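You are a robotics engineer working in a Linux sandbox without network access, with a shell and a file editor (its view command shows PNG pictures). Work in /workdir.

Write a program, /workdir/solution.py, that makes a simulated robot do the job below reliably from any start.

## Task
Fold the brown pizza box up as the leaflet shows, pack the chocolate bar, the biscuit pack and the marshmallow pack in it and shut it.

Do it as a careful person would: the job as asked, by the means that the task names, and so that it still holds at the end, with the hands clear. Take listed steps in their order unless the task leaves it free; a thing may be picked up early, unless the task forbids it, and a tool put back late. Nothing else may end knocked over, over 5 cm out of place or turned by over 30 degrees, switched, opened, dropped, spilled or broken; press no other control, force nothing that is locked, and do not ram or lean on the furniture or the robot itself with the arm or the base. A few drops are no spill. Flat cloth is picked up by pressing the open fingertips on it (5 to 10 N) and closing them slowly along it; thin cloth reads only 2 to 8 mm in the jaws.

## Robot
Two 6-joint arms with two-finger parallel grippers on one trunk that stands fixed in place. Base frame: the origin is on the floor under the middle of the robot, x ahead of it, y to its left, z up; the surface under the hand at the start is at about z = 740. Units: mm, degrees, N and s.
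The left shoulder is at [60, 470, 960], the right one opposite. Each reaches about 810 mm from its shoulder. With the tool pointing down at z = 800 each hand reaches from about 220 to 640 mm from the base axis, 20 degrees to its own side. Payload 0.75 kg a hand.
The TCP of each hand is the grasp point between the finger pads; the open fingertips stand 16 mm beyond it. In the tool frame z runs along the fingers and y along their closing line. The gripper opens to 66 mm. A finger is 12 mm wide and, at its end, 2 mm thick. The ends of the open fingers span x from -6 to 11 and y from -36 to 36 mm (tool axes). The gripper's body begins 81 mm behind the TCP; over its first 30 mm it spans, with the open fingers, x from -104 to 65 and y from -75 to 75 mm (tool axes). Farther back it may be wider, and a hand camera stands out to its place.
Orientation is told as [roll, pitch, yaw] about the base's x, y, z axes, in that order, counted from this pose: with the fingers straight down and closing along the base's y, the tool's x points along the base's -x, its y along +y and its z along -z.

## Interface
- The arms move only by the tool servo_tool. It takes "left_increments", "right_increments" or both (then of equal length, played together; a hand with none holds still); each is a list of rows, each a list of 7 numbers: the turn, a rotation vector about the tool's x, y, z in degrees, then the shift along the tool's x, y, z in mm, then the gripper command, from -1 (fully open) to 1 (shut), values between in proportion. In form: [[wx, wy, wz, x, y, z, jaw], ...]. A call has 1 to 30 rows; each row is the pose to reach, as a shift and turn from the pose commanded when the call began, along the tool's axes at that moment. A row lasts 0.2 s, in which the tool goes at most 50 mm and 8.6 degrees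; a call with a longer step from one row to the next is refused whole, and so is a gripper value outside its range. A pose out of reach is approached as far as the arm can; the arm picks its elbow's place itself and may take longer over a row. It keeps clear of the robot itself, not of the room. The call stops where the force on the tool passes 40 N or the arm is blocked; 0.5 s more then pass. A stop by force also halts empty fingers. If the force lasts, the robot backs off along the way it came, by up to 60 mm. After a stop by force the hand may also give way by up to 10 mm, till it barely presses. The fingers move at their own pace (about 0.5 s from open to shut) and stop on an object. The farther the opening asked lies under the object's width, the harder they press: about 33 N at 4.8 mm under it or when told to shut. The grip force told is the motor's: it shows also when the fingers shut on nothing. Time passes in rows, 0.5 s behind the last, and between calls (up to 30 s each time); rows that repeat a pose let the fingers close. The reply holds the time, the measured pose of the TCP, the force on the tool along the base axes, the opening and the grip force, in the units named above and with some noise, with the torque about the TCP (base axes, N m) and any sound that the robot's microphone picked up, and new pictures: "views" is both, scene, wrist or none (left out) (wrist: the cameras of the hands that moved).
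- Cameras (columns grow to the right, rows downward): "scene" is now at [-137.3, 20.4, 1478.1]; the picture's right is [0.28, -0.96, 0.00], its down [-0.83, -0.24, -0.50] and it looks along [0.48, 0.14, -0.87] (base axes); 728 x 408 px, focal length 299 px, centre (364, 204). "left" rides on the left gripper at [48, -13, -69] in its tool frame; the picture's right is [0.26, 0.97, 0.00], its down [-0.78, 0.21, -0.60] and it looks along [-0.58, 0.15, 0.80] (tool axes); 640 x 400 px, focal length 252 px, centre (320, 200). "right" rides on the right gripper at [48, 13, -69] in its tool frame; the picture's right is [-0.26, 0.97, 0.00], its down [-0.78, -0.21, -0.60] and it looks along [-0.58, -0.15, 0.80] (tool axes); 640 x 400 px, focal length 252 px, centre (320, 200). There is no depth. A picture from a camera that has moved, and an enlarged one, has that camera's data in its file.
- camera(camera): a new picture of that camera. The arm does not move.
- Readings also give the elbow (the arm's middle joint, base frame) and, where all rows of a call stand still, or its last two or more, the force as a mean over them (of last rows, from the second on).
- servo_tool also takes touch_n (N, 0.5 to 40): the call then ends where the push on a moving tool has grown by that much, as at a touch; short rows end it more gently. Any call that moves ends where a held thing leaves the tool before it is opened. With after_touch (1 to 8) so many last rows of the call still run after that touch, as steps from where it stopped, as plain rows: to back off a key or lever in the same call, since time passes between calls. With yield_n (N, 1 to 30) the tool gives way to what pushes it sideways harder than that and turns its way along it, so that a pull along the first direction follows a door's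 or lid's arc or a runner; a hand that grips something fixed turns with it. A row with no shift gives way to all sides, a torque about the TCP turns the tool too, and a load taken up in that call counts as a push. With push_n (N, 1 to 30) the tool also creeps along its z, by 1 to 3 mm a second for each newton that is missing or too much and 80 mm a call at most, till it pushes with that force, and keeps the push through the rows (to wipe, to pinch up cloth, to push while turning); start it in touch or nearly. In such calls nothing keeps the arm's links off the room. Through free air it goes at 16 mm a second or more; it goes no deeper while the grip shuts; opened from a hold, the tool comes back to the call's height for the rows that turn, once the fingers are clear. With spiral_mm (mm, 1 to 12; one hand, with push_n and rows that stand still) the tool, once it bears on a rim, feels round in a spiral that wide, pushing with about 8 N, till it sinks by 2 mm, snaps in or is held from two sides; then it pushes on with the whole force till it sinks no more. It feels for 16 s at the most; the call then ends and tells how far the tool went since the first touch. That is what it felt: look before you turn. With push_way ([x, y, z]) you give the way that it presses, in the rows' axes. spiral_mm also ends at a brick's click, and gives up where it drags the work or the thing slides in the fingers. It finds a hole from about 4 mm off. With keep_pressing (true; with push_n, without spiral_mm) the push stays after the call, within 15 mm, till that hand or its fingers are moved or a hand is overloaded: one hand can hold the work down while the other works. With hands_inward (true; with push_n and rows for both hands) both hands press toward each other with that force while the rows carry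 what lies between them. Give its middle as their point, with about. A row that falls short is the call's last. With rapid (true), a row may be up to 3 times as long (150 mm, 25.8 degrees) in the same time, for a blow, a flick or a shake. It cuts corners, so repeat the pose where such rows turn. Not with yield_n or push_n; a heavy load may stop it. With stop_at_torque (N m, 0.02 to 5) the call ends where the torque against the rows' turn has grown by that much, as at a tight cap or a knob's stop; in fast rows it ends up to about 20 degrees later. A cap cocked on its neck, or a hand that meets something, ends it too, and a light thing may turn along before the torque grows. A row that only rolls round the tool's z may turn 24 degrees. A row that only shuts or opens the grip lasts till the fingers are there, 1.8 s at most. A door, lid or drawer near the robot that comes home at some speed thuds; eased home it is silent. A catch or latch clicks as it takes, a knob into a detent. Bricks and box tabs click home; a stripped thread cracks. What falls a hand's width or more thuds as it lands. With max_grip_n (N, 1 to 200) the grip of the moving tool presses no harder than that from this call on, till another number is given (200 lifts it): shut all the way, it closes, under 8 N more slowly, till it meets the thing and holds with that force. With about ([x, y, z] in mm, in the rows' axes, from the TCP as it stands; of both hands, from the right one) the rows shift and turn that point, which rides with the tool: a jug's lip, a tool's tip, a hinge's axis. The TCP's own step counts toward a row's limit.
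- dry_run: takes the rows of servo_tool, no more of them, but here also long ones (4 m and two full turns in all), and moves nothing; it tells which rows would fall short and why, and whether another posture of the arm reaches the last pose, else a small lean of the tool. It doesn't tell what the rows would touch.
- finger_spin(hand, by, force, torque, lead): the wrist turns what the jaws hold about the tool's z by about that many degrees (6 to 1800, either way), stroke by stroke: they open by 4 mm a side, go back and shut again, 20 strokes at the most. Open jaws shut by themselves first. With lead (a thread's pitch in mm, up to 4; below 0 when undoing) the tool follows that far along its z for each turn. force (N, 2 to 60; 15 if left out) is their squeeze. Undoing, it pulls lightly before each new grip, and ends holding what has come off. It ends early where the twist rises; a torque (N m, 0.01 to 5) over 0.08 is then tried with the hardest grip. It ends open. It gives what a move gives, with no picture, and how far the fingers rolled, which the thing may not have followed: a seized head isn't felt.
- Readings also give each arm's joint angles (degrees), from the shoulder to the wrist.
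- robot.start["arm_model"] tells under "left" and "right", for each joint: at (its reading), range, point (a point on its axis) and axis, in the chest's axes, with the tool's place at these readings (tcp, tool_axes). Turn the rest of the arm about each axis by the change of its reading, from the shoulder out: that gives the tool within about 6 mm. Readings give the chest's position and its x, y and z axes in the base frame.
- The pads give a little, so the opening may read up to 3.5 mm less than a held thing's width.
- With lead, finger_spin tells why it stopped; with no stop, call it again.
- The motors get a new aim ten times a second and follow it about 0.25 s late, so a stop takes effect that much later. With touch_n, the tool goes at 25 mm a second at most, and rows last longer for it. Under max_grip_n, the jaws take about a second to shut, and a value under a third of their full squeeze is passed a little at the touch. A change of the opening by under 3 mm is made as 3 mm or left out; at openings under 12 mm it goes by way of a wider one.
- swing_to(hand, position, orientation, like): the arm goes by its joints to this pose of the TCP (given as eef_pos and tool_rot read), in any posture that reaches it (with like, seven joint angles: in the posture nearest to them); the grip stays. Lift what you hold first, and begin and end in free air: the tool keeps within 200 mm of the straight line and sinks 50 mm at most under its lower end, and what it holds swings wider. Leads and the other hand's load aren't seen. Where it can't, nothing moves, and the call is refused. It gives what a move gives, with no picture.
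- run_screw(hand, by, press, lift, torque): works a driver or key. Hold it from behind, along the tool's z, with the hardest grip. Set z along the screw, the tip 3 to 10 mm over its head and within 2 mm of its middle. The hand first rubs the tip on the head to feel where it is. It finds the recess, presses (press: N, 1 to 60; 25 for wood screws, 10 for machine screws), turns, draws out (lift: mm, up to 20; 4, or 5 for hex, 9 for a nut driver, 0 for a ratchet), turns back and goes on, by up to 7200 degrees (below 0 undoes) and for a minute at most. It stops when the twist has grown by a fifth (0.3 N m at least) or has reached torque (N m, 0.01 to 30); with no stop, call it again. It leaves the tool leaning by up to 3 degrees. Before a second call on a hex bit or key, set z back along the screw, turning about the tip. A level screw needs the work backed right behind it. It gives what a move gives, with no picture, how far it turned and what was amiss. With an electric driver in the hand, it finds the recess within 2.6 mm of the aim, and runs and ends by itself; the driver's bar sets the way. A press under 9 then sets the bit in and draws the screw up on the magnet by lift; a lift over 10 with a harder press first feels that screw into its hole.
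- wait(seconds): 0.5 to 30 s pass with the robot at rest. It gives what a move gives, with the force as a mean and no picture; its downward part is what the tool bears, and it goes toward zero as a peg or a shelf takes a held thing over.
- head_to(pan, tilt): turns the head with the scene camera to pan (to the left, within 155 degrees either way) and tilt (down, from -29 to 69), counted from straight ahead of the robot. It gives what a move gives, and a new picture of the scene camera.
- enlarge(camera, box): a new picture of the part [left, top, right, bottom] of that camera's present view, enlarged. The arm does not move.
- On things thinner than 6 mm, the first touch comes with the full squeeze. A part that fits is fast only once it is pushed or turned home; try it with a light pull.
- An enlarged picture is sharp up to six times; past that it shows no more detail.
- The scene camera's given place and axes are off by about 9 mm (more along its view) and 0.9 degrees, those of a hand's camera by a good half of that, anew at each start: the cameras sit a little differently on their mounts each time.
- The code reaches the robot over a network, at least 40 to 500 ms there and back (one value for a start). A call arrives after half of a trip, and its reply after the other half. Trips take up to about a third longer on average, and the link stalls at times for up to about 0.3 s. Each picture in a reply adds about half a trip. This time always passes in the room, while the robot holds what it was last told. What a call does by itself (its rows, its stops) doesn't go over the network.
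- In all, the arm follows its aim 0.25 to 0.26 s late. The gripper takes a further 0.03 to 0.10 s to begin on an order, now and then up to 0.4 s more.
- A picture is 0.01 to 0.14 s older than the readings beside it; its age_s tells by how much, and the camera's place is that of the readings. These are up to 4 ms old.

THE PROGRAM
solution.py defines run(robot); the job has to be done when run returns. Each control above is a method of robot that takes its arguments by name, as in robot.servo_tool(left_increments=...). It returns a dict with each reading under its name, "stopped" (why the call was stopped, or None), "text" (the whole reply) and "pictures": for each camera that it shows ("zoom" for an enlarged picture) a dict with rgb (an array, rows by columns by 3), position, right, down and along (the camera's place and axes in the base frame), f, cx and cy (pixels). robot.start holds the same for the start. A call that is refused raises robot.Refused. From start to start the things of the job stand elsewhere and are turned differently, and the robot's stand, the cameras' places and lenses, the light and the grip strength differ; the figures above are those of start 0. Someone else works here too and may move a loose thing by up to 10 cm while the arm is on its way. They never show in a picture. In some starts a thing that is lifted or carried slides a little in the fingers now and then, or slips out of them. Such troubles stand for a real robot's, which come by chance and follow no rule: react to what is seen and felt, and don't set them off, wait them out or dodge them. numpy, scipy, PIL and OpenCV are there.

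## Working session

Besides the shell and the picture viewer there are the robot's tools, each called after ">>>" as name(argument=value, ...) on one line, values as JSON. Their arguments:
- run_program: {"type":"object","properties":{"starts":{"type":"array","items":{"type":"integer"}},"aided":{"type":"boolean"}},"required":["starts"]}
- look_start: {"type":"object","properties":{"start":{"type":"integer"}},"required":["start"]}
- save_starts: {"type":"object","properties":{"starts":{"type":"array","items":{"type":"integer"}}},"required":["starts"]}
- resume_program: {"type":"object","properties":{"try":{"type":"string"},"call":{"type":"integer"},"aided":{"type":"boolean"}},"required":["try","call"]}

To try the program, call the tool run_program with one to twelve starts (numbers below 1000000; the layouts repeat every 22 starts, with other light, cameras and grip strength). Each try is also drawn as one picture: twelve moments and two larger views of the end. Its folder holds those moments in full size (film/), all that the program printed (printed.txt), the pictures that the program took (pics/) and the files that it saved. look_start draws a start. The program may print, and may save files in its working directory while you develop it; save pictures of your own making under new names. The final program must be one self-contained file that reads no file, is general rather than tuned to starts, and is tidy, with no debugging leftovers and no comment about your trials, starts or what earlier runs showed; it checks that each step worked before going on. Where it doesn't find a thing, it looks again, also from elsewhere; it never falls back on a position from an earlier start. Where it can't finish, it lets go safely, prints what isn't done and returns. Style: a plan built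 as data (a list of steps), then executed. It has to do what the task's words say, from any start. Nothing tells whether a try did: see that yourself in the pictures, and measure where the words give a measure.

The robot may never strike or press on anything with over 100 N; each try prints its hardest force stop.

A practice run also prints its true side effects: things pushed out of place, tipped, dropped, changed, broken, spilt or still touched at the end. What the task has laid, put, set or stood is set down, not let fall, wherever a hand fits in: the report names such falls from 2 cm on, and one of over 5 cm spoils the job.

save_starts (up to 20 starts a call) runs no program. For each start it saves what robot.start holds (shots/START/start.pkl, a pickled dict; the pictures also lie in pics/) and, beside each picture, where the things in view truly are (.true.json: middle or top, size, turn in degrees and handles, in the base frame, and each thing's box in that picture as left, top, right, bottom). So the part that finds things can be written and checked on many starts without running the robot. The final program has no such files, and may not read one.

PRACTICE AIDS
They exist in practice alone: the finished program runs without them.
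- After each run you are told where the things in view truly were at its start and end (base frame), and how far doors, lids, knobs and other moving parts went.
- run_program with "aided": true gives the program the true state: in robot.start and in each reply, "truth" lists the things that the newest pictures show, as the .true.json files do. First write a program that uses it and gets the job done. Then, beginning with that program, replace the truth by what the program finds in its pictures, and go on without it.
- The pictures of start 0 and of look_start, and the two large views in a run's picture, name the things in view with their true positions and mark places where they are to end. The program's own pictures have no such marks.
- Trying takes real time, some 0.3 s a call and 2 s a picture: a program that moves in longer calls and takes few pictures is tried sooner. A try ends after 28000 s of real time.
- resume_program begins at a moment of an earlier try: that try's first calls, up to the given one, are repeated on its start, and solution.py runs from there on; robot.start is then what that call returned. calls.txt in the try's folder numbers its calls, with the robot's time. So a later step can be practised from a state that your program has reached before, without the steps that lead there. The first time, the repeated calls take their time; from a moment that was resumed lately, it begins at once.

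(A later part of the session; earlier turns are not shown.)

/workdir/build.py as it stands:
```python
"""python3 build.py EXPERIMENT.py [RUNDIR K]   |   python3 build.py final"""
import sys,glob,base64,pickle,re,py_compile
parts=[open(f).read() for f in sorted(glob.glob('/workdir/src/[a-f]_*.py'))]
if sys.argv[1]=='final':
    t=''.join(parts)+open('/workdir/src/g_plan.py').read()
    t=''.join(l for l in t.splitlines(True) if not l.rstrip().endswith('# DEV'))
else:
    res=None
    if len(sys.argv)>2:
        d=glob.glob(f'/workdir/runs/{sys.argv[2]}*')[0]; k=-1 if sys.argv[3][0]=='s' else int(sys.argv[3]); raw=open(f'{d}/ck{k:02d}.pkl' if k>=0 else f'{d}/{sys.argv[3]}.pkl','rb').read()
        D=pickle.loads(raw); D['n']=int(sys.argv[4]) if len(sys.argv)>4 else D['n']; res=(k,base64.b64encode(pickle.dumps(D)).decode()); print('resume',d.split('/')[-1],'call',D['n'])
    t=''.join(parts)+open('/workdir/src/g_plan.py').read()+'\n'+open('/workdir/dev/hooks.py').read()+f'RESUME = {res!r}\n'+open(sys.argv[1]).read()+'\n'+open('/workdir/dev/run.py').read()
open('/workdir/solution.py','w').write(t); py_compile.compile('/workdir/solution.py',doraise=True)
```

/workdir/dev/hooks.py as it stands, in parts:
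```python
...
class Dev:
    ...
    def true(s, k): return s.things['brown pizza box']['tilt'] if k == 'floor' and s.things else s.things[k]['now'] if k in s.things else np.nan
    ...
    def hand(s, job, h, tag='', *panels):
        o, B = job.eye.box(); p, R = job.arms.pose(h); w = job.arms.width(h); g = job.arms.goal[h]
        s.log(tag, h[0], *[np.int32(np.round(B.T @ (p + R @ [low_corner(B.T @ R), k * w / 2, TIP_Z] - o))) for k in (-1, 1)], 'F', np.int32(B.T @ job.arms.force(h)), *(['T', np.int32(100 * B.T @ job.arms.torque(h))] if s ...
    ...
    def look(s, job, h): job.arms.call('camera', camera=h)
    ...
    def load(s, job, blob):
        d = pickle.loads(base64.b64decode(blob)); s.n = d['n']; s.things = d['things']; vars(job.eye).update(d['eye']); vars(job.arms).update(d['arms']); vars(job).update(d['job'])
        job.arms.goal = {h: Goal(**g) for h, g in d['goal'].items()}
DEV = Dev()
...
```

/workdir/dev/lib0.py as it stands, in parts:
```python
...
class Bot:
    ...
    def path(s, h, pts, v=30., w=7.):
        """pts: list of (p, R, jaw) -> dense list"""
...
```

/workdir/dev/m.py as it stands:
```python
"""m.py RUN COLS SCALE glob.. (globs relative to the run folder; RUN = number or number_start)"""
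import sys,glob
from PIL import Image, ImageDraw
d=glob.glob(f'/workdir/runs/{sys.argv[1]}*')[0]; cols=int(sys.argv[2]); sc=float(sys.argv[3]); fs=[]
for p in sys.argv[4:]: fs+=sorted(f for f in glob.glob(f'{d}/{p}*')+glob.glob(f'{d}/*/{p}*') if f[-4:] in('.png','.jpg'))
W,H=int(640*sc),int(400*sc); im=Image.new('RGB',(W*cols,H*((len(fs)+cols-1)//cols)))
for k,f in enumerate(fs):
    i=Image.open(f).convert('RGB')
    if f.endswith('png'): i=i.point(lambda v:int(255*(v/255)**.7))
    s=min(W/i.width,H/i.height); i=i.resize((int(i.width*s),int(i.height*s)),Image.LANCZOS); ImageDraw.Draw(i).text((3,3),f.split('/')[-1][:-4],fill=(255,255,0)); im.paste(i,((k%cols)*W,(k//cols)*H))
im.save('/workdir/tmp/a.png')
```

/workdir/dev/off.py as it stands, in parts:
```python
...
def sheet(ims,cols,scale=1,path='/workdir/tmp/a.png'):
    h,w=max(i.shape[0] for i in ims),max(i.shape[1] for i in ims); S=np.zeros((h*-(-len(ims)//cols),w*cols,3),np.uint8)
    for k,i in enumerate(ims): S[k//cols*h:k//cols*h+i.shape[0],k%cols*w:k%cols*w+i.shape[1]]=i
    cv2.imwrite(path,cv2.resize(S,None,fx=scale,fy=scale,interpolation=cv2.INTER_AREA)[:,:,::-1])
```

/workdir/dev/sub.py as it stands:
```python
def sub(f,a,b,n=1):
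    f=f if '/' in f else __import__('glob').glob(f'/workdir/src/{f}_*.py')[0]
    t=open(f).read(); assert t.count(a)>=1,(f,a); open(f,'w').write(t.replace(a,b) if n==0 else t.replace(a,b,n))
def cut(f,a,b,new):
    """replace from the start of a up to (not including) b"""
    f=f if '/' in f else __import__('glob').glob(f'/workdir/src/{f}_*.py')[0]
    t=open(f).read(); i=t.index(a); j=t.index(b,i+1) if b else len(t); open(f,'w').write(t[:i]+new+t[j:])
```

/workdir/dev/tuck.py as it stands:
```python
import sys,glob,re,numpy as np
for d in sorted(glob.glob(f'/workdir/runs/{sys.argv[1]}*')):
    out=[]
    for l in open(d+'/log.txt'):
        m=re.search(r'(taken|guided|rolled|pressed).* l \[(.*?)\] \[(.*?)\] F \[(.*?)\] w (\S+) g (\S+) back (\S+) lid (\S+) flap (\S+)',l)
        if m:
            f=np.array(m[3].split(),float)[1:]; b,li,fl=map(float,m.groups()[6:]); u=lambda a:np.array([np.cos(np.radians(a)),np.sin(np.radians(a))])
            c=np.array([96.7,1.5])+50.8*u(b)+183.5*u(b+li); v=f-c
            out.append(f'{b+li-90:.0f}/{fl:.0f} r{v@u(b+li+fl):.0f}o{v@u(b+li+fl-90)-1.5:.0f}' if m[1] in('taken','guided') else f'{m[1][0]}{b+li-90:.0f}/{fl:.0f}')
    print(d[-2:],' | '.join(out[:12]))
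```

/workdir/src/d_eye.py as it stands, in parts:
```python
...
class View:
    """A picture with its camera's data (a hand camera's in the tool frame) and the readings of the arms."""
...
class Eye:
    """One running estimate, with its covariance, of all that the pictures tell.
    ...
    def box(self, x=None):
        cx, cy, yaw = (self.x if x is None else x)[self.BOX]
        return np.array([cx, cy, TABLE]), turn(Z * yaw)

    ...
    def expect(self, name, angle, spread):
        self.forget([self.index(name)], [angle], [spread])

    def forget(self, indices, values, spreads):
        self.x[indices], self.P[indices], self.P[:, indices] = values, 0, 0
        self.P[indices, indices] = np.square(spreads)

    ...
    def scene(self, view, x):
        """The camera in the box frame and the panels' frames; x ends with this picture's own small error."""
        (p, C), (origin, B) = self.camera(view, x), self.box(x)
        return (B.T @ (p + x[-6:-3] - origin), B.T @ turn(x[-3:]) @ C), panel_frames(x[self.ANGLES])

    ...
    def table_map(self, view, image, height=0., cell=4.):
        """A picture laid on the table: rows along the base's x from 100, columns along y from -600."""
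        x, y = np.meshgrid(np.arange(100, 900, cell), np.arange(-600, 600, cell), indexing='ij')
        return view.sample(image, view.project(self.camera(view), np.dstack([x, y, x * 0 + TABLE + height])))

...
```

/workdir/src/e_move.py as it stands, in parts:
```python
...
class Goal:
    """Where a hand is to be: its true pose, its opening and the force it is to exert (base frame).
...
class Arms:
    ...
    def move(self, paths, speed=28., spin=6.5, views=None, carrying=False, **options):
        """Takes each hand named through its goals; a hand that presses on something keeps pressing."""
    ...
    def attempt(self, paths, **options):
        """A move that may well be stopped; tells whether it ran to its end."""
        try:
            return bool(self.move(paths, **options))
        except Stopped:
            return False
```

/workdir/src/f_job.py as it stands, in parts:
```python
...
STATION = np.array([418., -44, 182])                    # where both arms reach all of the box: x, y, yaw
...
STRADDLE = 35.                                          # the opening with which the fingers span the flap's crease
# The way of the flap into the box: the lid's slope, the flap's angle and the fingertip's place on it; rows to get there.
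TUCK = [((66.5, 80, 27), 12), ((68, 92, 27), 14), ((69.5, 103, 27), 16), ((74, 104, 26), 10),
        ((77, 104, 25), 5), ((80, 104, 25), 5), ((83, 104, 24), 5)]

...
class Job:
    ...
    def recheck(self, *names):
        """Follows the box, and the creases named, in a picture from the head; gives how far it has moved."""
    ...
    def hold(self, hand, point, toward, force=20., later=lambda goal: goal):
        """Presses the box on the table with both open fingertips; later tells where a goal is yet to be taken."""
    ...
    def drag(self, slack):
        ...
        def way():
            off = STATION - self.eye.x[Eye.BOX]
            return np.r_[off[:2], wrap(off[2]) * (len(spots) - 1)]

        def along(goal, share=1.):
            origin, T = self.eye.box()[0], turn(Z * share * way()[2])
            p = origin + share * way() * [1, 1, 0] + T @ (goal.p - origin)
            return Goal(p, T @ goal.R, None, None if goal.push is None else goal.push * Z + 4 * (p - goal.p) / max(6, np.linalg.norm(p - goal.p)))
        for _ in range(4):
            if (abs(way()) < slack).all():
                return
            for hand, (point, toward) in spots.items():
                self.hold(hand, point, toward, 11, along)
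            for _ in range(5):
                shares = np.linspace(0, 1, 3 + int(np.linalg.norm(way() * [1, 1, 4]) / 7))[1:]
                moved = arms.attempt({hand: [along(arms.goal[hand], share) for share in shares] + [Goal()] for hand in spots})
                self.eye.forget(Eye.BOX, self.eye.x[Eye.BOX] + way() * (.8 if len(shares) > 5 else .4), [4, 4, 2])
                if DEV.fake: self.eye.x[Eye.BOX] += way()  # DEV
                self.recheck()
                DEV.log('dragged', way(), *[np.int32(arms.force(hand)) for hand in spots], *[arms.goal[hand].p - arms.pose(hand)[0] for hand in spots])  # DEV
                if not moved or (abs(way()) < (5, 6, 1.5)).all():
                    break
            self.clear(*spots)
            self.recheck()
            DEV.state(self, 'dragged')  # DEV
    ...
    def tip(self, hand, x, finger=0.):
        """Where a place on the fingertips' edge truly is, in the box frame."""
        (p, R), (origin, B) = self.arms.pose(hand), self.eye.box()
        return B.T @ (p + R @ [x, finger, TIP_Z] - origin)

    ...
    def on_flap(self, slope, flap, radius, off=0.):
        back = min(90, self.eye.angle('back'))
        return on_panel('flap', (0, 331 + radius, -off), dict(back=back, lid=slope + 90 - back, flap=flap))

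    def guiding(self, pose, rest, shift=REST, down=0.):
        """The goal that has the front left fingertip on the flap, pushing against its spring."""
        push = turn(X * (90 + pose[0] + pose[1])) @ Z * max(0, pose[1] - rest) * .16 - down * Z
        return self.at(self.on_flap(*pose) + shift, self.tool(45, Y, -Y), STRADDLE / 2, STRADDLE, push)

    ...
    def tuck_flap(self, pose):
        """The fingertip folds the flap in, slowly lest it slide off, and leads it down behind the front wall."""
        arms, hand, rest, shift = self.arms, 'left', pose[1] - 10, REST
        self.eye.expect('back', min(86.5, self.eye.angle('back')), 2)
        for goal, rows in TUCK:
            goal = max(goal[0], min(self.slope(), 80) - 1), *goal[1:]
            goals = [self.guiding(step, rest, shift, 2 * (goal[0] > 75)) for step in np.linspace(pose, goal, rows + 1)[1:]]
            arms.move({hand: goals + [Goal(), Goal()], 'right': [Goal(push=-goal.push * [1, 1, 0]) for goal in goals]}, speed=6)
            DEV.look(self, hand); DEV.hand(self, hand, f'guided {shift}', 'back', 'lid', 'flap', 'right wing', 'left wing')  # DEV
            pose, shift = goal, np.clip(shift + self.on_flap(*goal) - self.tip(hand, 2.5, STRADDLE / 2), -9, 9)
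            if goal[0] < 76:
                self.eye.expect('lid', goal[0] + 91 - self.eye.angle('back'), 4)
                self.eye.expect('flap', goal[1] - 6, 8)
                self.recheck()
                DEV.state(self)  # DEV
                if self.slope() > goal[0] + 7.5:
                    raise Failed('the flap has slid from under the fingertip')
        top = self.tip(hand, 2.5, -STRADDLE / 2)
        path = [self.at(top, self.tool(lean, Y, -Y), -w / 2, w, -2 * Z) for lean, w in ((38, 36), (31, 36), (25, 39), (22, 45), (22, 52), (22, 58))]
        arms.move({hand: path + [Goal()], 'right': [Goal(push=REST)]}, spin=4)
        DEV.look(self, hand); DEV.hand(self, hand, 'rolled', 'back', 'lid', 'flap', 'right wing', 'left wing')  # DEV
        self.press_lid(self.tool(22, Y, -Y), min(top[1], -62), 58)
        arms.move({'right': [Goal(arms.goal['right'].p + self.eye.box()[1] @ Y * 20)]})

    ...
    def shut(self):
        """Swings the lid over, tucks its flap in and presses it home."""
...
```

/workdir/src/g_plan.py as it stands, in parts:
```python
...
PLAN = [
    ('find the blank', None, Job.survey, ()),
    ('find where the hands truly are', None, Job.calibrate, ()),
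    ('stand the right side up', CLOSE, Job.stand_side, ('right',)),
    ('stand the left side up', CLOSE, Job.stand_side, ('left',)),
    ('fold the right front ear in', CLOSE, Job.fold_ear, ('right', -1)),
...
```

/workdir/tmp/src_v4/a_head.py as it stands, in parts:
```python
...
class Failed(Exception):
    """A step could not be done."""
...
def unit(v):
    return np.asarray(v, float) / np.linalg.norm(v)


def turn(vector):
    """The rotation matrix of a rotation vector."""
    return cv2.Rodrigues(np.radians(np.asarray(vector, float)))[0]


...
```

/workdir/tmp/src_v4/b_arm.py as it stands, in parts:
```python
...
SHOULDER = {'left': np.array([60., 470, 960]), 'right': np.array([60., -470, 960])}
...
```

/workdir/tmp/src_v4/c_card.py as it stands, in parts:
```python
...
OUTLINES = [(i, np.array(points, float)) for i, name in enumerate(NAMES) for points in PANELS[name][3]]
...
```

```bash
cd /workdir; ./S 077 'guided|rolled|pressed|TROUBLE' 130; python3 dev/tuck.py 077
```

```text
# 077_start33
506 guided [0. 0. 0.] l [-3 -61 129] [-3 -87 104] F [0 -2 1] w 36.2 g 0.1 back 85.4 lid 72.1 flap 71.6 rw 95.1 lw 89.3
509 guided [2.6 1.9 -0.3] l [-2 -57 123] [-2 -82 97] F [-2 -1 0] w 36.2 g 0.0 back 85.4 lid 72.8 flap 85.1 rw 95.1 lw 89.3
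512 guided [5.3 2.7 -2. ] l [1 -50 119] [1 -76 93] F [3 -5 2] w 36.2 g 0.4 back 85.7 lid 70.9 flap 101.8 rw 95.0 lw 89.3
515 guided [4.5 0.8 -5.4] l [2 -51 103] [1 -74 79] F [0 -2 0] w 33.9 g 2.0 back 86.2 lid 75.8 flap 110.1 rw 95.0 lw 89.3
518 guided [3.7 -3.8 -6.9] l [2 -56 91] [2 -80 66] F [-2 -1 0] w 33.9 g 2.2 back 88.7 lid 77.9 flap 106.1 rw 95.0 lw 89.3
520 guided [2.2 -4.1 -4.5] l [1 -58 83] [1 -82 58] F [-1 0 0] w 33.9 g 1.3 back 88.6 lid 80.9 flap 104.7 rw 95.0 lw 89.3
522 guided [1.9 -3.5 -3.5] l [1 -58 76] [1 -82 52] F [5 -5 1] w 33.9 g 1.6 back 88.4 lid 83.2 flap 104.3 rw 95.0 lw 89.3
524 rolled l [0 -57 72] [0 -112 50] F [-6 4 0] w 58.2 g 0.2 back 87.0 lid 86.2 flap 90.9 rw 94.9 lw 89.3
526 pressed l [0 -60 57] [0 -114 35] F [-2 2 0] w 57.9 g 0.1 back 87.5 lid 91.3 flap 88.2 rw 94.5 lw 89.3
528 pressed l [-1 -60 57] [-1 -114 35] F [1 0 2] w 58.2 g 0.3 back 87.5 lid 91.4 flap 88.1 rw 94.5 lw 89.3
530 pressed l [-1 -61 56] [-1 -115 34] F [0 0 2] w 58.2 g 0.2 back 87.5 lid 91.7 flap 87.9 rw 94.5 lw 89.3
532 pressed l [0 -62 54] [-1 -116 32] F [0 0 1] w 58.2 g 0.9 back 87.5 lid 92.4 flap 87.3 rw 94.5 lw 89.3
33 68/72 r26o0 | 68/85 r26o-1 | 67/102 r33o-0 | 72/110 r30o-1 | 77/106 r29o-1 | 80/105 r28o0 | 82/104 r27o-0 | r83/91 | p89/88 | p89/88 | p89/88 | p90/87
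```

```bash
cd /workdir; python3 - <<'E'
import sys; sys.path.insert(0,'dev')
from sub import *
sub('f','np.clip(shift + self.on_flap(*goal) - self.tip(hand, 2.5, STRADDLE / 2), -9, 9)','np.clip(shift + .7 * (self.on_flap(*goal) - self.tip(hand, 2.5, STRADDLE / 2)), -9, 9)')
sub('f','''((74, 104, 26), 10),
        ((77, 104, 25), 5), ((80, 104, 25), 5), ((83, 104, 24), 5)]''','''((74, 103, 26), 10),
        ((77, 103, 25), 5), ((80, 103, 25), 5), ((83, 103, 24), 5)]''')
E
cat > dev/x78.py <<'E'
FIRST = [1]
def experiment(job):
    if FIRST:
        FIRST.pop()
        for pose in ((68, 75, 20), (74, 70, 10), (78, 66, 6)):
            job.arms.move({'left': [job.guiding(pose, 54), Goal(), Goal()]}, speed=6)
            DEV.look(job, 'left'); DEV.hand(job, 'left', 'guided', 'back', 'lid', 'flap')
        job.eye.expect('lid', 80, 4); job.eye.expect('flap', 94, 8); job.recheck()
        raise Failed('test')
    job.shut()
PLAN[:] = [('x', None, experiment, ())]
TRIES = 2
E
python3 build.py dev/x78.py 074_start33 s503
```

```text
resume 074_start33 call 503
```

>>> resume_program(try="074_start33", call=503, aided=true)

```text
start 33: the program ran to its end; ended at 1431 s after 57 calls; force stops 0; side effects: none; picture: runs/078_start33/film.png
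truly, at the start (base frame, mm): brown pizza box middle [438.0, -28.0, 741.0], turned 166.0 degrees; chocolate bar middle [262.0, 233.0, 748.0], turned -74.0 degrees; brown pizza box inside top [438.0, -30.0, 743.0], turned 166.0 degrees; biscuit pack middle [394.0, 261.0, 751.0], turned -110.0 degrees; marshmallow pack middle [570.0, 266.0, 751.0], turned 161.0 degrees; brown pizza box right side middle [325.0, 1.0, 741.0], turned to 0.0 degrees (shut 90.0, open 0.0); brown pizza box right back ear middle [295.0, -117.0, 741.0], turned to 0.0 degrees (shut 90.0, open 0.0); brown pizza box back wall middle [408.0, -147.0, 741.0], turned to -0.0 degrees (shut 90.0, open 0.0); brown pizza box right front ear middle [356.0, 120.0, 741.0], turned to -0.0 degrees (shut 90.0, open 0.0); brown pizza box front wall middle [469.0, 90.0, 741.0], turned to -0.0 degrees (shut 90.0, open 0.0); brown pizza box wall top middle [476.0, 118.0, 741.0], turned to 0.0 degrees (shut 90.0, open 0.0); brown pizza box left side middle [552.0, -58.0, 741.0], turned to 0.0 degrees (shut 90.0, open 0.0); brown pizza box right lid wing middle [274.0, -237.0, 741.0], turned to 0.0 degrees (shut 90.0, open 0.0); brown pizza box left back ear middle [521.0, -175.0, 741.0], turned to 0.0 degrees (shut 90.0, open 0.0); brown pizza box inner wall middle [483.0, 146.0, 741.0], turned to 0.0 degrees (shut 90.0, open 0.0); brown pizza box lid middle [379.0, -260.0, 741.0], turned to -0.0 degrees (shut 90.0, open 0.0)
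truly, at the end (base frame, mm): brown pizza box middle [420.0, -32.0, 741.0], turned 178.0 degrees; brown pizza box wall top middle [424.0, 61.0, 793.0], turned to 84.0 degrees (shut 90.0, open 0.0); brown pizza box back wall middle [416.0, -130.0, 767.0], turned to 87.5 degrees (shut 90.0, open 0.0); brown pizza box front wall middle [424.0, 64.0, 767.0], turned to 89.5 degrees (shut 90.0, open 0.0); brown pizza box inner wall middle [423.0, 57.0, 768.0], turned to 95.2 degrees (shut 90.0, open 0.0); brown pizza box lid flap middle [423.0, 53.0, 771.0], turned to 87.2 degrees (shut 90.0, open 0.0)
truly, parts that move: brown pizza box right side turns from 90 (shut) to 0 (open) degrees: 0 at the start, 0 to 89.3 on the way, 89.3 at the end; brown pizza box right back ear turns from 90 (shut) to 0 (open) degrees: 0 at the start, 0 to 89.5 on the way, 89.5 at the end; brown pizza box back wall turns from 90 (shut) to 0 (open) degrees: -0 at the start, -0 to 89.4 on the way, 87.5 at the end; brown pizza box right front ear turns from 90 (shut) to 0 (open) degrees: -0 at the start, -0 to -0 on the way, -0 at the end; brown pizza box front wall turns from 90 (shut) to 0 (open) degrees: -0 at the start, -0 to 89.5 on the way, 89.5 at the end; brown pizza box wall top turns from 90 (shut) to 0 (open) degrees: 0 at the start, 0 to 84 on the way, 84 at the end; brown pizza box left side turns from 90 (shut) to 0 (open) degrees: 0 at the start, 0 to 89.3 on the way, 89.3 at the end; brown pizza box right lid wing turns from 90 (shut) to 0 (open) degrees: 0 at the start, 0 to 95.1 on the way, 94.4 at the end
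x: test
```

```bash
cd /workdir; ./S 078 'box|style|over|taken|STOP|TROUBLE' 400 | sed 's/rim 90~1.84 inner 90~1.95//' | cut -c1-190 | head -24; python3 dev/tuck.py 078
```

```text
# 078_start33
511 TROUBLE perform experiment <run_path>.Failed: test
511 box [421.5 -45.1 178.4] 0.88 [419.0, -45.0, 741.0] 178.0 0  back 87~1/86 lid 75~1/76 flap 94~8/73 rbe 86~1/89 rw 95~3/95
519 style (62, 1) [50.9 44.1 25. ]
521 over r [-35 -8 113] [31 -8 112] F [5 5 0] w 65.9 g 0.1 back 88.8 lid 62.3 flap 53.1 rw 94.7 lw 89.3
523 swung box [421.7 -32.9 178.1] 0.92 [419.0, -33.0, 741.0] 178.0 0  lid 62~1/62 flap 56~1/53 rbe 86~1/90 rw 95~3/95
526 taken l [0 -67 140] [0 -91 115] F [-1 1 1] w 34.9 g 0.1 back 84.8 lid 70.2 flap 56.9
532 box [421.7 -33. 178.1] 0.97 [419.0, -33.0, 741.0] 178.0 0  back 86~1/85 lid 70~1/71 flap 75~1/74 rbe 86~1/89 rw 95~3/95
535 box [421.9 -33.1 177.9] 0.98 [419.0, -33.0, 741.0] 178.0 0  back 86~0/85 lid 71~1/72 flap 86~8/89 rbe 86~1/89 rw 95~3/95
538 box [421.8 -33. 177.9] 0.97 [419.0, -33.0, 741.0] 178.0 0  back 86~0/85 lid 71~1/72 flap 97~8/99 rbe 86~1/89 rw 95~3/95
541 box [421.7 -33. 177.9] 0.99 [419.0, -33.0, 741.0] 178.0 0  back 87~0/86 lid 75~0/76 flap 97~8/107 rbe 86~1/89 rw 95~3/94
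560 box [422.2 -32.7 177.7] 0.95 [420.0, -32.0, 741.0] 178.0 0  back 89~0/88 rbe 86~1/90 rw 95~3/94
560 ck0 box [422.2 -32.7 177.7] 0.95 [420.0, -32.0, 741.0] 178.0 0  back 89~0/88 rbe 86~1/90 rw 95~3/94
33 68/62 r26o0 | 69/70 r26o-1 | 72/73 r25o-1 | 65/57 r30o-0 | 66/73 r31o-0 | 67/89 r30o-0 | 67/99 r31o0 | 72/107 r30o-0 | 75/104 r29o-1 | 80/101 r28o-1 | 82/103 r27o-1 | r83/91
```

```bash
cd /workdir
awk '/== 2 /,/== 3 /' runs/074_start27/log.txt | sed 's/  */ /g; s/\[ /[/g' | cut -c1-200 | head -24
```

```text
10 == 2 stand the right side up t 33.7
14 hold [0. 6.2 -7.9] l [-33 -71 1] [33 -70 1] F [-8 4 9] w 65.8 g 0.1
21 hold [0. -6.2 -7.9] r [9 218 0] [-57 217 1] F [-2 -4 10] w 66.0 g 0.1
22 TEXT ['stops so far: 1, the hardest at 40 N']
22 STOP stopped in row 5 (right hand): the force on the tool passed its limit at 40 N (the readings are from after the stop); th
24 TEXT ['stops so far: 1, the hardest at 40 N']
25 sought box [380.2 -38.4 160. ] 0.99 [378.0, -37.0, 742.0] 160.0 0 
25 dragged [37.8 -5.6 22. ] [-4 3 1] [2 0 0] [-0.1 0.3 -0.2] [0.2 0. -0. ]
26 TEXT ['stops so far: 1, the hardest at 40 N']
27 TEXT ['stops so far: 1, the hardest at 40 N']
28 dragged box [380.1 -38.4 160. ] 0.99 [378.0, -37.0, 742.0] 160.0 0 
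29 TEXT ['stops so far: 1, the hardest at 40 N']
31 TEXT ['stops so far: 1, the hardest at 40 N']
32 TEXT ['stops so far: 1, the hardest at 40 N']
32 hold [0. 6.2 -7.9] l [-32 -71 1] [34 -72 1] F [-1 0 10] w 65.8 g 0.1
33 TEXT ['stops so far: 1, the hardest at 40 N']
34 TEXT ['stops so far: 1, the hardest at 40 N']
36 TEXT ['stops so far: 1, the hardest at 40 N']
37 TEXT ['stops so far: 1, the hardest at 40 N']
38 TEXT ['stops so far: 1, the hardest at 40 N']
39 TEXT ['stops so far: 1, the hardest at 40 N']
39 hold [0. -6.2 -7.9] r [11 220 0] [-55 219 1] F [0 -4 12] w 66.0 g 0.1
40 TEXT ['stops so far: 2, the hardest at 40 N']
40 STOP stopped in row 5 (right hand): the force on the tool passed its limit at 40 N (the readings are from after the stop); th
```

```bash
cd /workdir; awk '/== 2 /,/== 3 /' runs/074_start27/log.txt | grep -E "dragged|hold" | sed 's/  */ /g; s/\[ /[/g' | cut -c1-130 | sed -n 7,16p; ls runs/074_start27/fit0[12]* | tr '\n' ' '; python3 dev/m.py 074_start27 2 0.7 fit020 fit023
```

```text
43 dragged [30.6 -7.4 18.9] [-3 2 1] [3 0 1] [-0.1 0.2 -0.2] [0.1 -0.1 -0.1]
45 dragged box [386.9 -36.9 163. ] 0.99 [384.0, -35.0, 742.0] 163.0 0 
50 hold [0. 6.2 -7.9] l [-33 -72 1] [33 -72 1] F [-6 3 12] w 65.9 g 0.0
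58 hold [0. -6.2 -7.9] r [10 219 0] [-56 218 1] F [0 -3 10] w 66.0 g 0.0
60 dragged [2.5 -2.8 3.9] [-1 2 12] [-8 -4 17] [-2.1 -7.3 2.2] [4.8 5.9 3.1]
62 dragged [-1.5 -1.9 0.8] [0 3 15] [-9 -2 17] [-3.6 -9.2 2.3] [4.1 6.2 2.9]
65 dragged box [419.7 -42. 181.3] 0.92 [417.0, -41.0, 742.0] 181.0 0 
70 hold [0. 6.2 -7.9] l [-32 -127 1] [33 -127 1] F [-7 6 18] w 65.7 g 0.1
runs/074_start27/fit010_scene.jpg runs/074_start27/fit012_scene.jpg runs/074_start27/fit017_scene.jpg runs/074_start27/fit023_scene.jpg runs/074_start27/fit025_scene.jpg runs/074_start27/fit028_scene.jpg 
```

View /workdir/tmp/a.png

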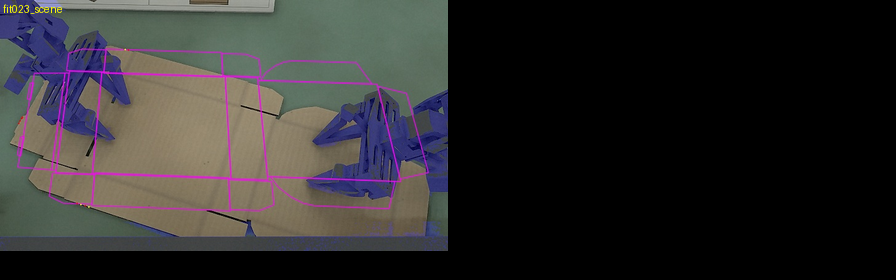

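```bash
cd /workdir; ls shots/8 shots/8/pics; python3 - <<'E'
import json,glob,numpy as np
for s in range(22):
    T=json.load(open(glob.glob(f'/workdir/shots/{s}/pics/*scene.true.json')[0])); T=T['things'] if isinstance(T,dict) else T
    D={t['name']:t for t in T}; f=lambda k:'(%d,%d,%d)'%(*D[k]['centre'][:2],D[k]['yaw']%360) if k in D else '-'
    print(s,*[f(k) for k in('brown pizza box','chocolate bar','biscuit pack','marshmallow pack','box leaflet')],[k for k in D if 'pizza' not in k and 'pack' not in k and k not in('chocolate bar','box leaflet')] or '')
E
```

```text
shots/8:
pics
start.pkl

shots/8/pics:
000_left.json
000_left.png
000_left.true.json
000_right.json
000_right.png
000_right.true.json
000_scene.json
000_scene.png
000_scene.true.json
0 (374,-32,157) (315,269,304) (423,298,291) (528,350,77) - 
1 (362,-20,183) (323,336,59) (520,216,3) (592,326,46) - 
2 (416,-28,167) (250,296,286) (335,285,258) (497,266,291) - 
3 (472,-42,180) (362,315,299) (511,312,268) (621,256,51) - 
4 (418,-15,182) (315,324,315) (441,355,83) (556,320,75) - 
5 (372,-40,157) (275,259,252) (449,408,279) (431,251,173) - 
6 (389,-4,165) (344,293,112) (452,337,275) (551,293,95) - 
7 (466,-68,181) (562,355,2) (369,295,180) (568,227,346) - 
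8 (353,-161,155) (606,248,189) (466,71,325) (650,111,250) - 
9 (386,-4,172) (321,344,204) (450,285,272) (565,338,79) - 
10 (385,-90,203) (308,230,357) (371,362,207) (451,258,356) - 
11 (438,-28,166) (262,233,286) (394,261,250) (570,267,161) - 
12 (370,-39,187) (311,282,292) (531,270,97) (622,261,256) - 
13 (470,-28,198) (381,236,183) (485,260,268) (606,256,324) - 
14 (388,-53,184) (351,333,260) (461,275,245) (577,292,71) - 
15 (450,-85,195) (369,263,92) (543,279,253) (685,267,78) - 
16 (392,-30,186) (338,309,274) (448,266,278) (586,280,36) - 
17 (379,-68,191) (324,289,305) (474,273,247) (650,206,102) - 
18 (403,-93,165) (339,286,235) (578,252,89) (480,368,14) - 
19 (412,-27,146) (323,265,82) (432,344,312) (599,239,146) - 
20 (461,6,160) (343,273,281) (470,279,225) (623,298,195) - 
21 (443,-88,201) (395,243,85) (465,300,273) (670,276,84) - 
```

>>> look_start(start=8)

```text
time_s: 0.0
left_eef_pos: [320.2, 148.3, 1038.7]
left_tool_rot: [0.7, 0.6, -0.2]
left_contact_force: [-0.8, 0.9, -0.1]
left_wrist_torque: [-0.02, -0.01, 0.01]
left_grip_width: 66.0
left_grasp_force: 0.0
left_joint angles: [51.0, 11.3, 0.0, 79.5, 0.1, 90.2, 50.8]
left_elbow: [133.9, 379.0, 1243.0]
right_eef_pos: [328.8, -127.1, 1024.2]
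right_tool_rot: [-0.7, 0.5, 0.2]
right_contact_force: [0.7, 0.7, -0.2]
right_wrist_torque: [-0.04, 0.03, -0.03]
right_grip_width: 66.0
right_grasp_force: 0.2
right_joint angles: [51.9, 15.8, 0.0, 75.8, 0.0, 89.3, 51.6]
right_elbow: [146.2, -361.1, 1232.0]
chest position: [0.1, 0.2, 959.8]
chest axes: [[1.0, 0.0, 0.0], [0.0, 1.0, 0.0], [0.0, 0.0, 1.0]]
head pan, tilt: [-9.1, 49.0]
pictures: runs/079_start8/pics/000_scene.png, runs/079_start8/pics/000_right.png, runs/079_start8/pics/000_left.png
```

View /workdir/runs/079_start8/pics/000_scene.png

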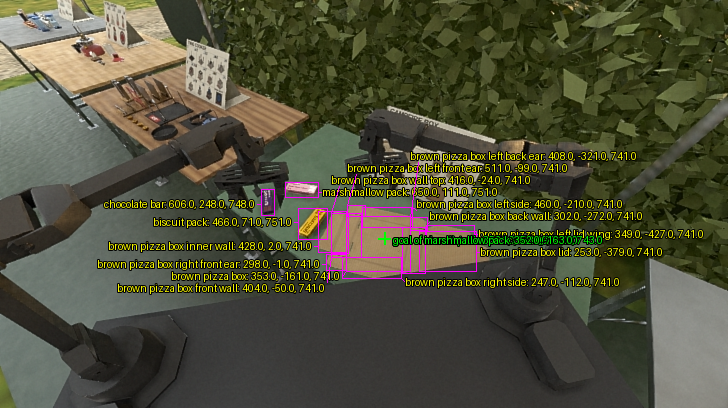

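```bash
cd /workdir; cat > tmp/map.py <<'E'
import sys; sys.path.insert(0,'/workdir/dev')
from off import *
def start(s):
    S=pickle.load(open(f'/workdir/shots/{s}/start.pkl','rb')); v=View('scene',S['pictures']['scene'],S); e=Eye()
    T=json.load(open(f'/workdir/shots/{s}/pics/000_scene.true.json')); T=T['things'] if isinstance(T,dict) else T; b=[t for t in T if t['name']=='brown pizza box'][0]
    e.x[e.BOX]=*b['centre'][:2],b['yaw']; return e,v
def draw(e,v,poses):
    im=e.table_map(v,np.uint8(255*(v.rgb/255.)**.7),0,2.).copy()
    for (x,y,yaw),c in poses:
        for i,P in OUTLINES:
            Q=P@turn(Z*yaw)[:2,:2].T+[x,y]; cv2.polylines(im,[np.int32((Q-[100,-600])[:,::-1]/2)],True,c,1)
    return im[::-1,::-1]
if __name__=='__main__':
    e,v=start(8); sheet([draw(e,v,[(STATION,(255,0,255))]),draw(e,v,[((425,-50,162),(255,0,0))])],2,1)
E
python3 tmp/map.py
```

```text
(no output)
```

View /workdir/tmp/a.png

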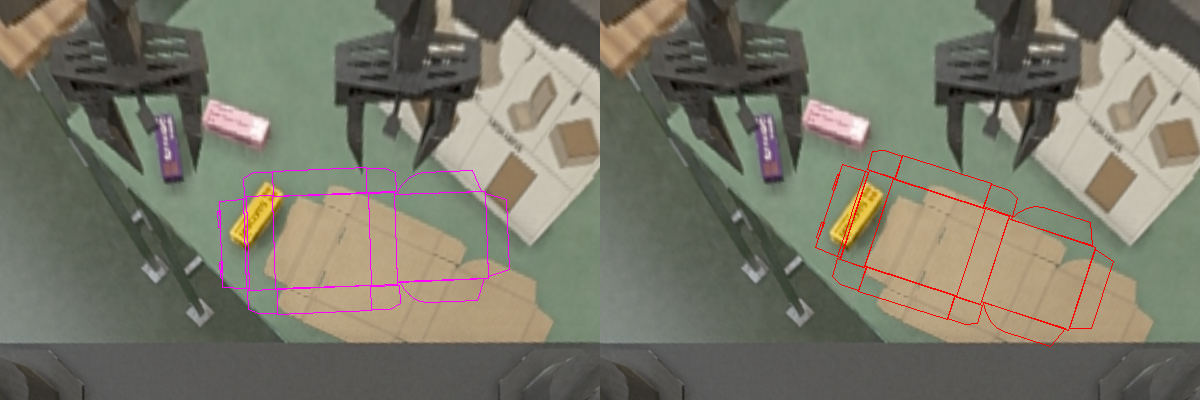

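```bash
cd /workdir; cat > tmp/e.py <<'E'
import sys; sys.path.insert(0,'/workdir/dev')
from sub import *
cut('f','        def along(goal, share=1.):','                self.eye.forget(Eye.BOX, self.eye.x[Eye.BOX] + way()','''        def along(goal, share=1.):
            origin, T = self.eye.box()[0], turn(Z * share * way()[2])
            return Goal(origin + share * way() * [1, 1, 0] + T @ (goal.p - origin), T @ goal.R)

        def sliding(hand, share):
            """A fingertip that is pushed away from its shoulder digs in, so it is pressed less."""
            goal = along(arms.goal[hand], share)
            ahead = (goal.p - arms.goal[hand].p) / max(6, np.linalg.norm(goal.p - arms.goal[hand].p))
            goal.push = pressing[hand] + 4 * ahead + 5 * max(0, ahead @ unit(goal.p - SHOULDER[hand])) * Z
            return goal
        for _ in range(4):
            if (abs(way()) < slack).all():
                return
            for hand, (point, toward) in spots.items():
                self.hold(hand, point, toward, 11, along)
            pressing = {hand: arms.goal[hand].push for hand in spots}
            for _ in range(5):
                shares = np.linspace(0, 1, 3 + int(np.linalg.norm(way() * [1, 1, 4]) / 7))[1:]
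                moved = arms.attempt({hand: [sliding(hand, share) for share in shares] + [Goal()] for hand in spots})
''')
E
python3 tmp/e.py; python3 build.py dev/all.py; K=1 python3 dev/fake2.py 5 | tail -3; cp -r src tmp/src_v5
```

```text
start 5 calls 463 pics 160 s 754  
```

>>> run_program(starts=[56,57,38,61,40,43,50,45,64,49], aided=true)

```text
start 56: the program ran to its end; ended at 32 s after 24 calls; force stops 0; side effects: none; picture: runs/080_start56/film.png
truly, at the start (base frame, mm): brown pizza box middle [370.0, -39.0, 741.0], turned -173.0 degrees; chocolate bar middle [311.0, 282.0, 748.0], turned -68.0 degrees; brown pizza box inside top [370.0, -40.0, 743.0], turned -173.0 degrees; biscuit pack middle [531.0, 270.0, 751.0], turned 97.0 degrees; marshmallow pack middle [622.0, 261.0, 751.0], turned -104.0 degrees; brown pizza box right side middle [254.0, -54.0, 741.0], turned to -0.0 degrees (shut 90.0, open 0.0); brown pizza box back wall middle [385.0, -160.0, 741.0], turned to -0.0 degrees (shut 90.0, open 0.0); brown pizza box left side middle [486.0, -24.0, 741.0], turned to 0.0 degrees (shut 90.0, open 0.0); brown pizza box front wall middle [354.0, 83.0, 741.0], turned to -0.0 degrees (shut 90.0, open 0.0); brown pizza box right back ear middle [269.0, -174.0, 741.0], turned to 0.0 degrees (shut 90.0, open 0.0); brown pizza box wall top middle [350.0, 111.0, 741.0], turned to -0.0 degrees (shut 90.0, open 0.0); brown pizza box left back ear middle [501.0, -145.0, 741.0], turned to 0.0 degrees (shut 90.0, open 0.0); brown pizza box right front ear middle [238.0, 68.0, 741.0], turned to -0.0 degrees (shut 90.0, open 0.0); brown pizza box left front ear middle [470.0, 98.0, 741.0], turned to -0.0 degrees (shut 90.0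, open 0.0); brown pizza box inner wall middle [347.0, 139.0, 741.0], turned to 0.0 degrees (shut 90.0, open 0.0); brown pizza box lid middle [400.0, -276.0, 741.0], turned to -0.0 degrees (shut 90.0, open 0.0)
truly, at the end (base frame, mm): brown pizza box middle [370.0, -39.0, 741.0], turned -173.0 degrees; chocolate bar middle [311.0, 282.0, 748.0], turned -68.0 degrees; brown pizza box inside top [370.0, -40.0, 743.0], turned -173.0 degrees; biscuit pack middle [531.0, 270.0, 751.0], turned 97.0 degrees; marshmallow pack middle [622.0, 261.0, 751.0], turned -104.0 degrees; brown pizza box lid flap middle [415.0, -388.0, 741.0], turned to 0.0 degrees (shut 90.0, open 0.0); brown pizza box right lid wing middle [294.0, -293.0, 741.0], turned to 0.0 degrees (shut 90.0, open 0.0); brown pizza box lid middle [400.0, -276.0, 741.0], turned to -0.0 degrees (shut 90.0, open 0.0); brown pizza box inner wall middle [347.0, 139.0, 741.0], turned to 0.0 degrees (shut 90.0, open 0.0); brown pizza box wall top middle [350.0, 111.0, 741.0], turned to -0.0 degrees (shut 90.0, open 0.0); brown pizza box right back ear middle [269.0, -174.0, 741.0], turned to 0.0 degrees (shut 90.0, open 0.0); brown pizza box left lid wing middle [507.0, -266.0, 741.0], turned to 0.0 degrees (shut 90.0, open 0.0); brown pizza box front wall middle [354.0, 83.0, 741.0], turned to -0.0 degrees (shut 90.0, open 0.0); brown pizza box back wall middle [385.0, -160.0, 741.0], turned to -0.0 degrees (shut 90.0, open 0.0); brown pizza box right front ear middle [238.0, 68.0, 741.0], turned to -0.0 degrees (shut 90.0, open 0.0); brown pizza box left front ear middle [470.0, 98.0, 741.0], turned to -0.0 degrees (shut 90.0, open 0.0)
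truly, parts that move: brown pizza box right side turns from 90 (shut) to 0 (open) degrees: -0 at the start, -0 to -0 on the way, -0 at the end; brown pizza box back wall turns from 90 (shut) to 0 (open) degrees: -0 at the start, -0 to -0 on the way, -0 at the end; brown pizza box left side turns from 90 (shut) to 0 (open) degrees: 0 at the start, 0 to 0 on the way, 0 at the end; brown pizza box front wall turns from 90 (shut) to 0 (open) degrees: -0 at the start, -0 to -0 on the way, -0 at the end; brown pizza box right back ear turns from 90 (shut) to 0 (open) degrees: 0 at the start, 0 to 0 on the way, 0 at the end; brown pizza box wall top turns from 90 (shut) to 0 (open) degrees: -0 at the start, -0 to -0 on the way, -0 at the end; brown pizza box left back ear turns from 90 (shut) to 0 (open) degrees: 0 at the start, 0 to 0 on the way, 0 at the end; brown pizza box right front ear turns from 90 (shut) to 0 (open) degrees: -0 at the start, -0 to -0 on the way, -0 at the end
find the blank: the box is not to be seen
find the blank: the box is not to be seen
find the blank: the box is not to be seen

start 57: the program ran to its end; ended at 1099 s after 478 calls; force stops 0; side effects: none; picture: runs/080_start57/film.png
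truly, at the start (base frame, mm): brown pizza box middle [470.0, -28.0, 741.0], turned -162.0 degrees; chocolate bar middle [381.0, 236.0, 748.0], turned -177.0 degrees; brown pizza box inside top [471.0, -30.0, 743.0], turned -162.0 degrees; biscuit pack middle [485.0, 260.0, 751.0], turned -92.0 degrees; marshmallow pack middle [606.0, 256.0, 751.0], turned -36.0 degrees; brown pizza box right side middle [359.0, -64.0, 741.0], turned to 0.0 degrees (shut 90.0, open 0.0); brown pizza box right front ear middle [321.0, 53.0, 741.0], turned to -0.0 degrees (shut 90.0, open 0.0); brown pizza box right back ear middle [396.0, -180.0, 741.0], turned to 0.0 degrees (shut 90.0, open 0.0); brown pizza box front wall middle [433.0, 88.0, 741.0], turned to -0.0 degrees (shut 90.0, open 0.0); brown pizza box wall top middle [424.0, 116.0, 741.0], turned to 0.0 degrees (shut 90.0, open 0.0); brown pizza box back wall middle [508.0, -144.0, 741.0], turned to -0.0 degrees (shut 90.0, open 0.0); brown pizza box inner wall middle [415.0, 143.0, 741.0], turned to 0.0 degrees (shut 90.0, open 0.0); brown pizza box left side middle [582.0, 8.0, 741.0], turned to 0.0 degrees (shut 90.0, open 0.0); brown pizza box left front ear middle [544.0, 125.0, 741.0], turned to -0.0 degrees (shut 90.0, open 0.0); brown pizza box right lid wing middle [443.0, -292.0, 741.0], turned to 0.0 degrees (shut 90.0, open 0.0); brown pizza box left back ear middle [619.0, -108.0, 741.0], turned to 0.0 degrees (shut 90.0, open 0.0)
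truly, at the end (base frame, mm): brown pizza box middle [421.0, -43.0, 741.0], turned -180.0 degrees; chocolate bar middle [472.0, -45.0, 751.0], turned -88.0 degrees; brown pizza box inside top [421.0, -44.0, 743.0], turned -180.0 degrees; biscuit pack middle [426.0, -46.0, 754.0], turned -89.0 degrees; marshmallow pack middle [606.0, 256.0, 751.0], turned -36.0 degrees; brown pizza box lid flap middle [423.0, -361.0, 853.0], turned to 51.6 degrees (shut 90.0, open 0.0); brown pizza box right lid wing middle [338.0, -266.0, 817.0], turned to 98.4 degrees (shut 90.0, open 0.0); brown pizza box lid middle [422.0, -270.0, 798.0], turned to -2.5 degrees (shut 90.0, open 0.0); brown pizza box left lid wing middle [508.0, -265.0, 818.0], turned to 92.4 degrees (shut 90.0, open 0.0); brown pizza box right back ear middle [358.0, -139.0, 767.0], turned to 83.7 degrees (shut 90.0, open 0.0); brown pizza box back wall middle [422.0, -162.0, 752.0], turned to 24.8 degrees (shut 90.0, open 0.0); brown pizza box wall top middle [420.0, 51.0, 793.0], turned to 83.9 degrees (shut 90.0, open 0.0); brown pizza box front wall middle [420.0, 54.0, 767.0], turned to 89.5 degrees (shut 90.0, open 0.0); brown pizza box inner wall middle [420.0, 47.0, 768.0], turned to 95.3 degrees (shut 90.0, open 0.0); brown pizza box left back ear middle [485.0, -138.0, 767.0], turned to 85.1 degrees (shut 90.0, open 0.0)
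truly, parts that move: brown pizza box right side turns from 90 (shut) to 0 (open) degrees: 0 at the start, 0 to 149.7 on the way, 89.1 at the end; brown pizza box right front ear turns from 90 (shut) to 0 (open) degrees: -0 at the start, -33.6 to 148.9 on the way, 89.6 at the end; brown pizza box right back ear turns from 90 (shut) to 0 (open) degrees: 0 at the start, -34.1 to 151.4 on the way, 83.7 at the end; brown pizza box front wall turns from 90 (shut) to 0 (open) degrees: -0 at the start, -0.1 to 90.6 on the way, 89.5 at the end; brown pizza box wall top turns from 90 (shut) to 0 (open) degrees: 0 at the start, -0.2 to 85.1 on the way, 83.9 at the end; brown pizza box back wall turns from 90 (shut) to 0 (open) degrees: -0 at the start, -2.4 to 90.5 on the way, 24.8 at the end; brown pizza box inner wall turns from 90 (shut) to 0 (open) degrees: 0 at the start, 0 to 121.7 on the way, 95.3 at the end; brown pizza box left side turns from 90 (shut) to 0 (open) degrees: 0 at the start, 0 to 156.3 on the way, 89.6 at the end
pack the marshmallow pack: the marshmallow pack is no longer where it was
pack the marshmallow pack: the marshmallow pack is no longer where it was
pack the marshmallow pack: the marshmallow pack is no longer where it was

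start 38: the program ran to its end; ended at 1150 s after 482 calls; force stops 0; side effects: none; picture: runs/080_start38/film.png
truly, at the start (base frame, mm): brown pizza box middle [392.0, -30.0, 741.0], turned -174.0 degrees; chocolate bar middle [338.0, 309.0, 748.0], turned -86.0 degrees; brown pizza box inside top [392.0, -32.0, 743.0], turned -174.0 degrees; biscuit pack middle [448.0, 266.0, 751.0], turned -82.0 degrees; marshmallow pack middle [586.0, 280.0, 751.0], turned 36.0 degrees; brown pizza box right side middle [275.0, -42.0, 741.0], turned to 0.0 degrees (shut 90.0, open 0.0); brown pizza box right back ear middle [287.0, -163.0, 741.0], turned to 0.0 degrees (shut 90.0, open 0.0); brown pizza box right front ear middle [263.0, 80.0, 741.0], turned to -0.0 degrees (shut 90.0, open 0.0); brown pizza box back wall middle [404.0, -152.0, 741.0], turned to -0.0 degrees (shut 90.0, open 0.0); brown pizza box front wall middle [379.0, 91.0, 741.0], turned to -0.0 degrees (shut 90.0, open 0.0); brown pizza box inner wall middle [374.0, 148.0, 741.0], turned to 0.0 degrees (shut 90.0, open 0.0); brown pizza box wall top middle [377.0, 120.0, 741.0], turned to 0.0 degrees (shut 90.0, open 0.0); brown pizza box left side middle [508.0, -19.0, 741.0], turned to 0.0 degrees (shut 90.0, open 0.0); brown pizza box left front ear middle [496.0, 103.0, 741.0], turned to -0.0 degrees (shut 90.0, open 0.0); brown pizza box right lid wing middle [309.0, -283.0, 741.0], turned to 0.0 degrees (shut 90.0, open 0.0); brown pizza box left back ear middle [520.0, -140.0, 741.0], turned to 0.0 degrees (shut 90.0, open 0.0)
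truly, at the end (base frame, mm): brown pizza box middle [429.0, -34.0, 741.0], turned -178.0 degrees; chocolate bar middle [479.0, -37.0, 751.0], turned -87.0 degrees; brown pizza box inside top [429.0, -36.0, 743.0], turned -178.0 degrees; biscuit pack middle [432.0, -37.0, 754.0], turned -88.0 degrees; marshmallow pack middle [586.0, 280.0, 751.0], turned 36.0 degrees; brown pizza box lid flap middle [440.0, -353.0, 851.0], turned to 51.5 degrees (shut 90.0, open 0.0); brown pizza box right lid wing middle [353.0, -261.0, 816.0], turned to 98.5 degrees (shut 90.0, open 0.0); brown pizza box lid middle [437.0, -262.0, 797.0], turned to -2.5 degrees (shut 90.0, open 0.0); brown pizza box left lid wing middle [524.0, -255.0, 817.0], turned to 91.2 degrees (shut 90.0, open 0.0); brown pizza box right back ear middle [369.0, -133.0, 768.0], turned to 83.1 degrees (shut 90.0, open 0.0); brown pizza box wall top middle [426.0, 59.0, 793.0], turned to 85.0 degrees (shut 90.0, open 0.0); brown pizza box back wall middle [433.0, -154.0, 752.0], turned to 24.3 degrees (shut 90.0, open 0.0); brown pizza box front wall middle [426.0, 63.0, 767.0], turned to 89.5 degrees (shut 90.0, open 0.0); brown pizza box inner wall middle [426.0, 55.0, 768.0], turned to 94.1 degrees (shut 90.0, open 0.0); brown pizza box left back ear middle [495.0, -127.0, 767.0], turned to 85.8 degrees (shut 90.0, open 0.0)
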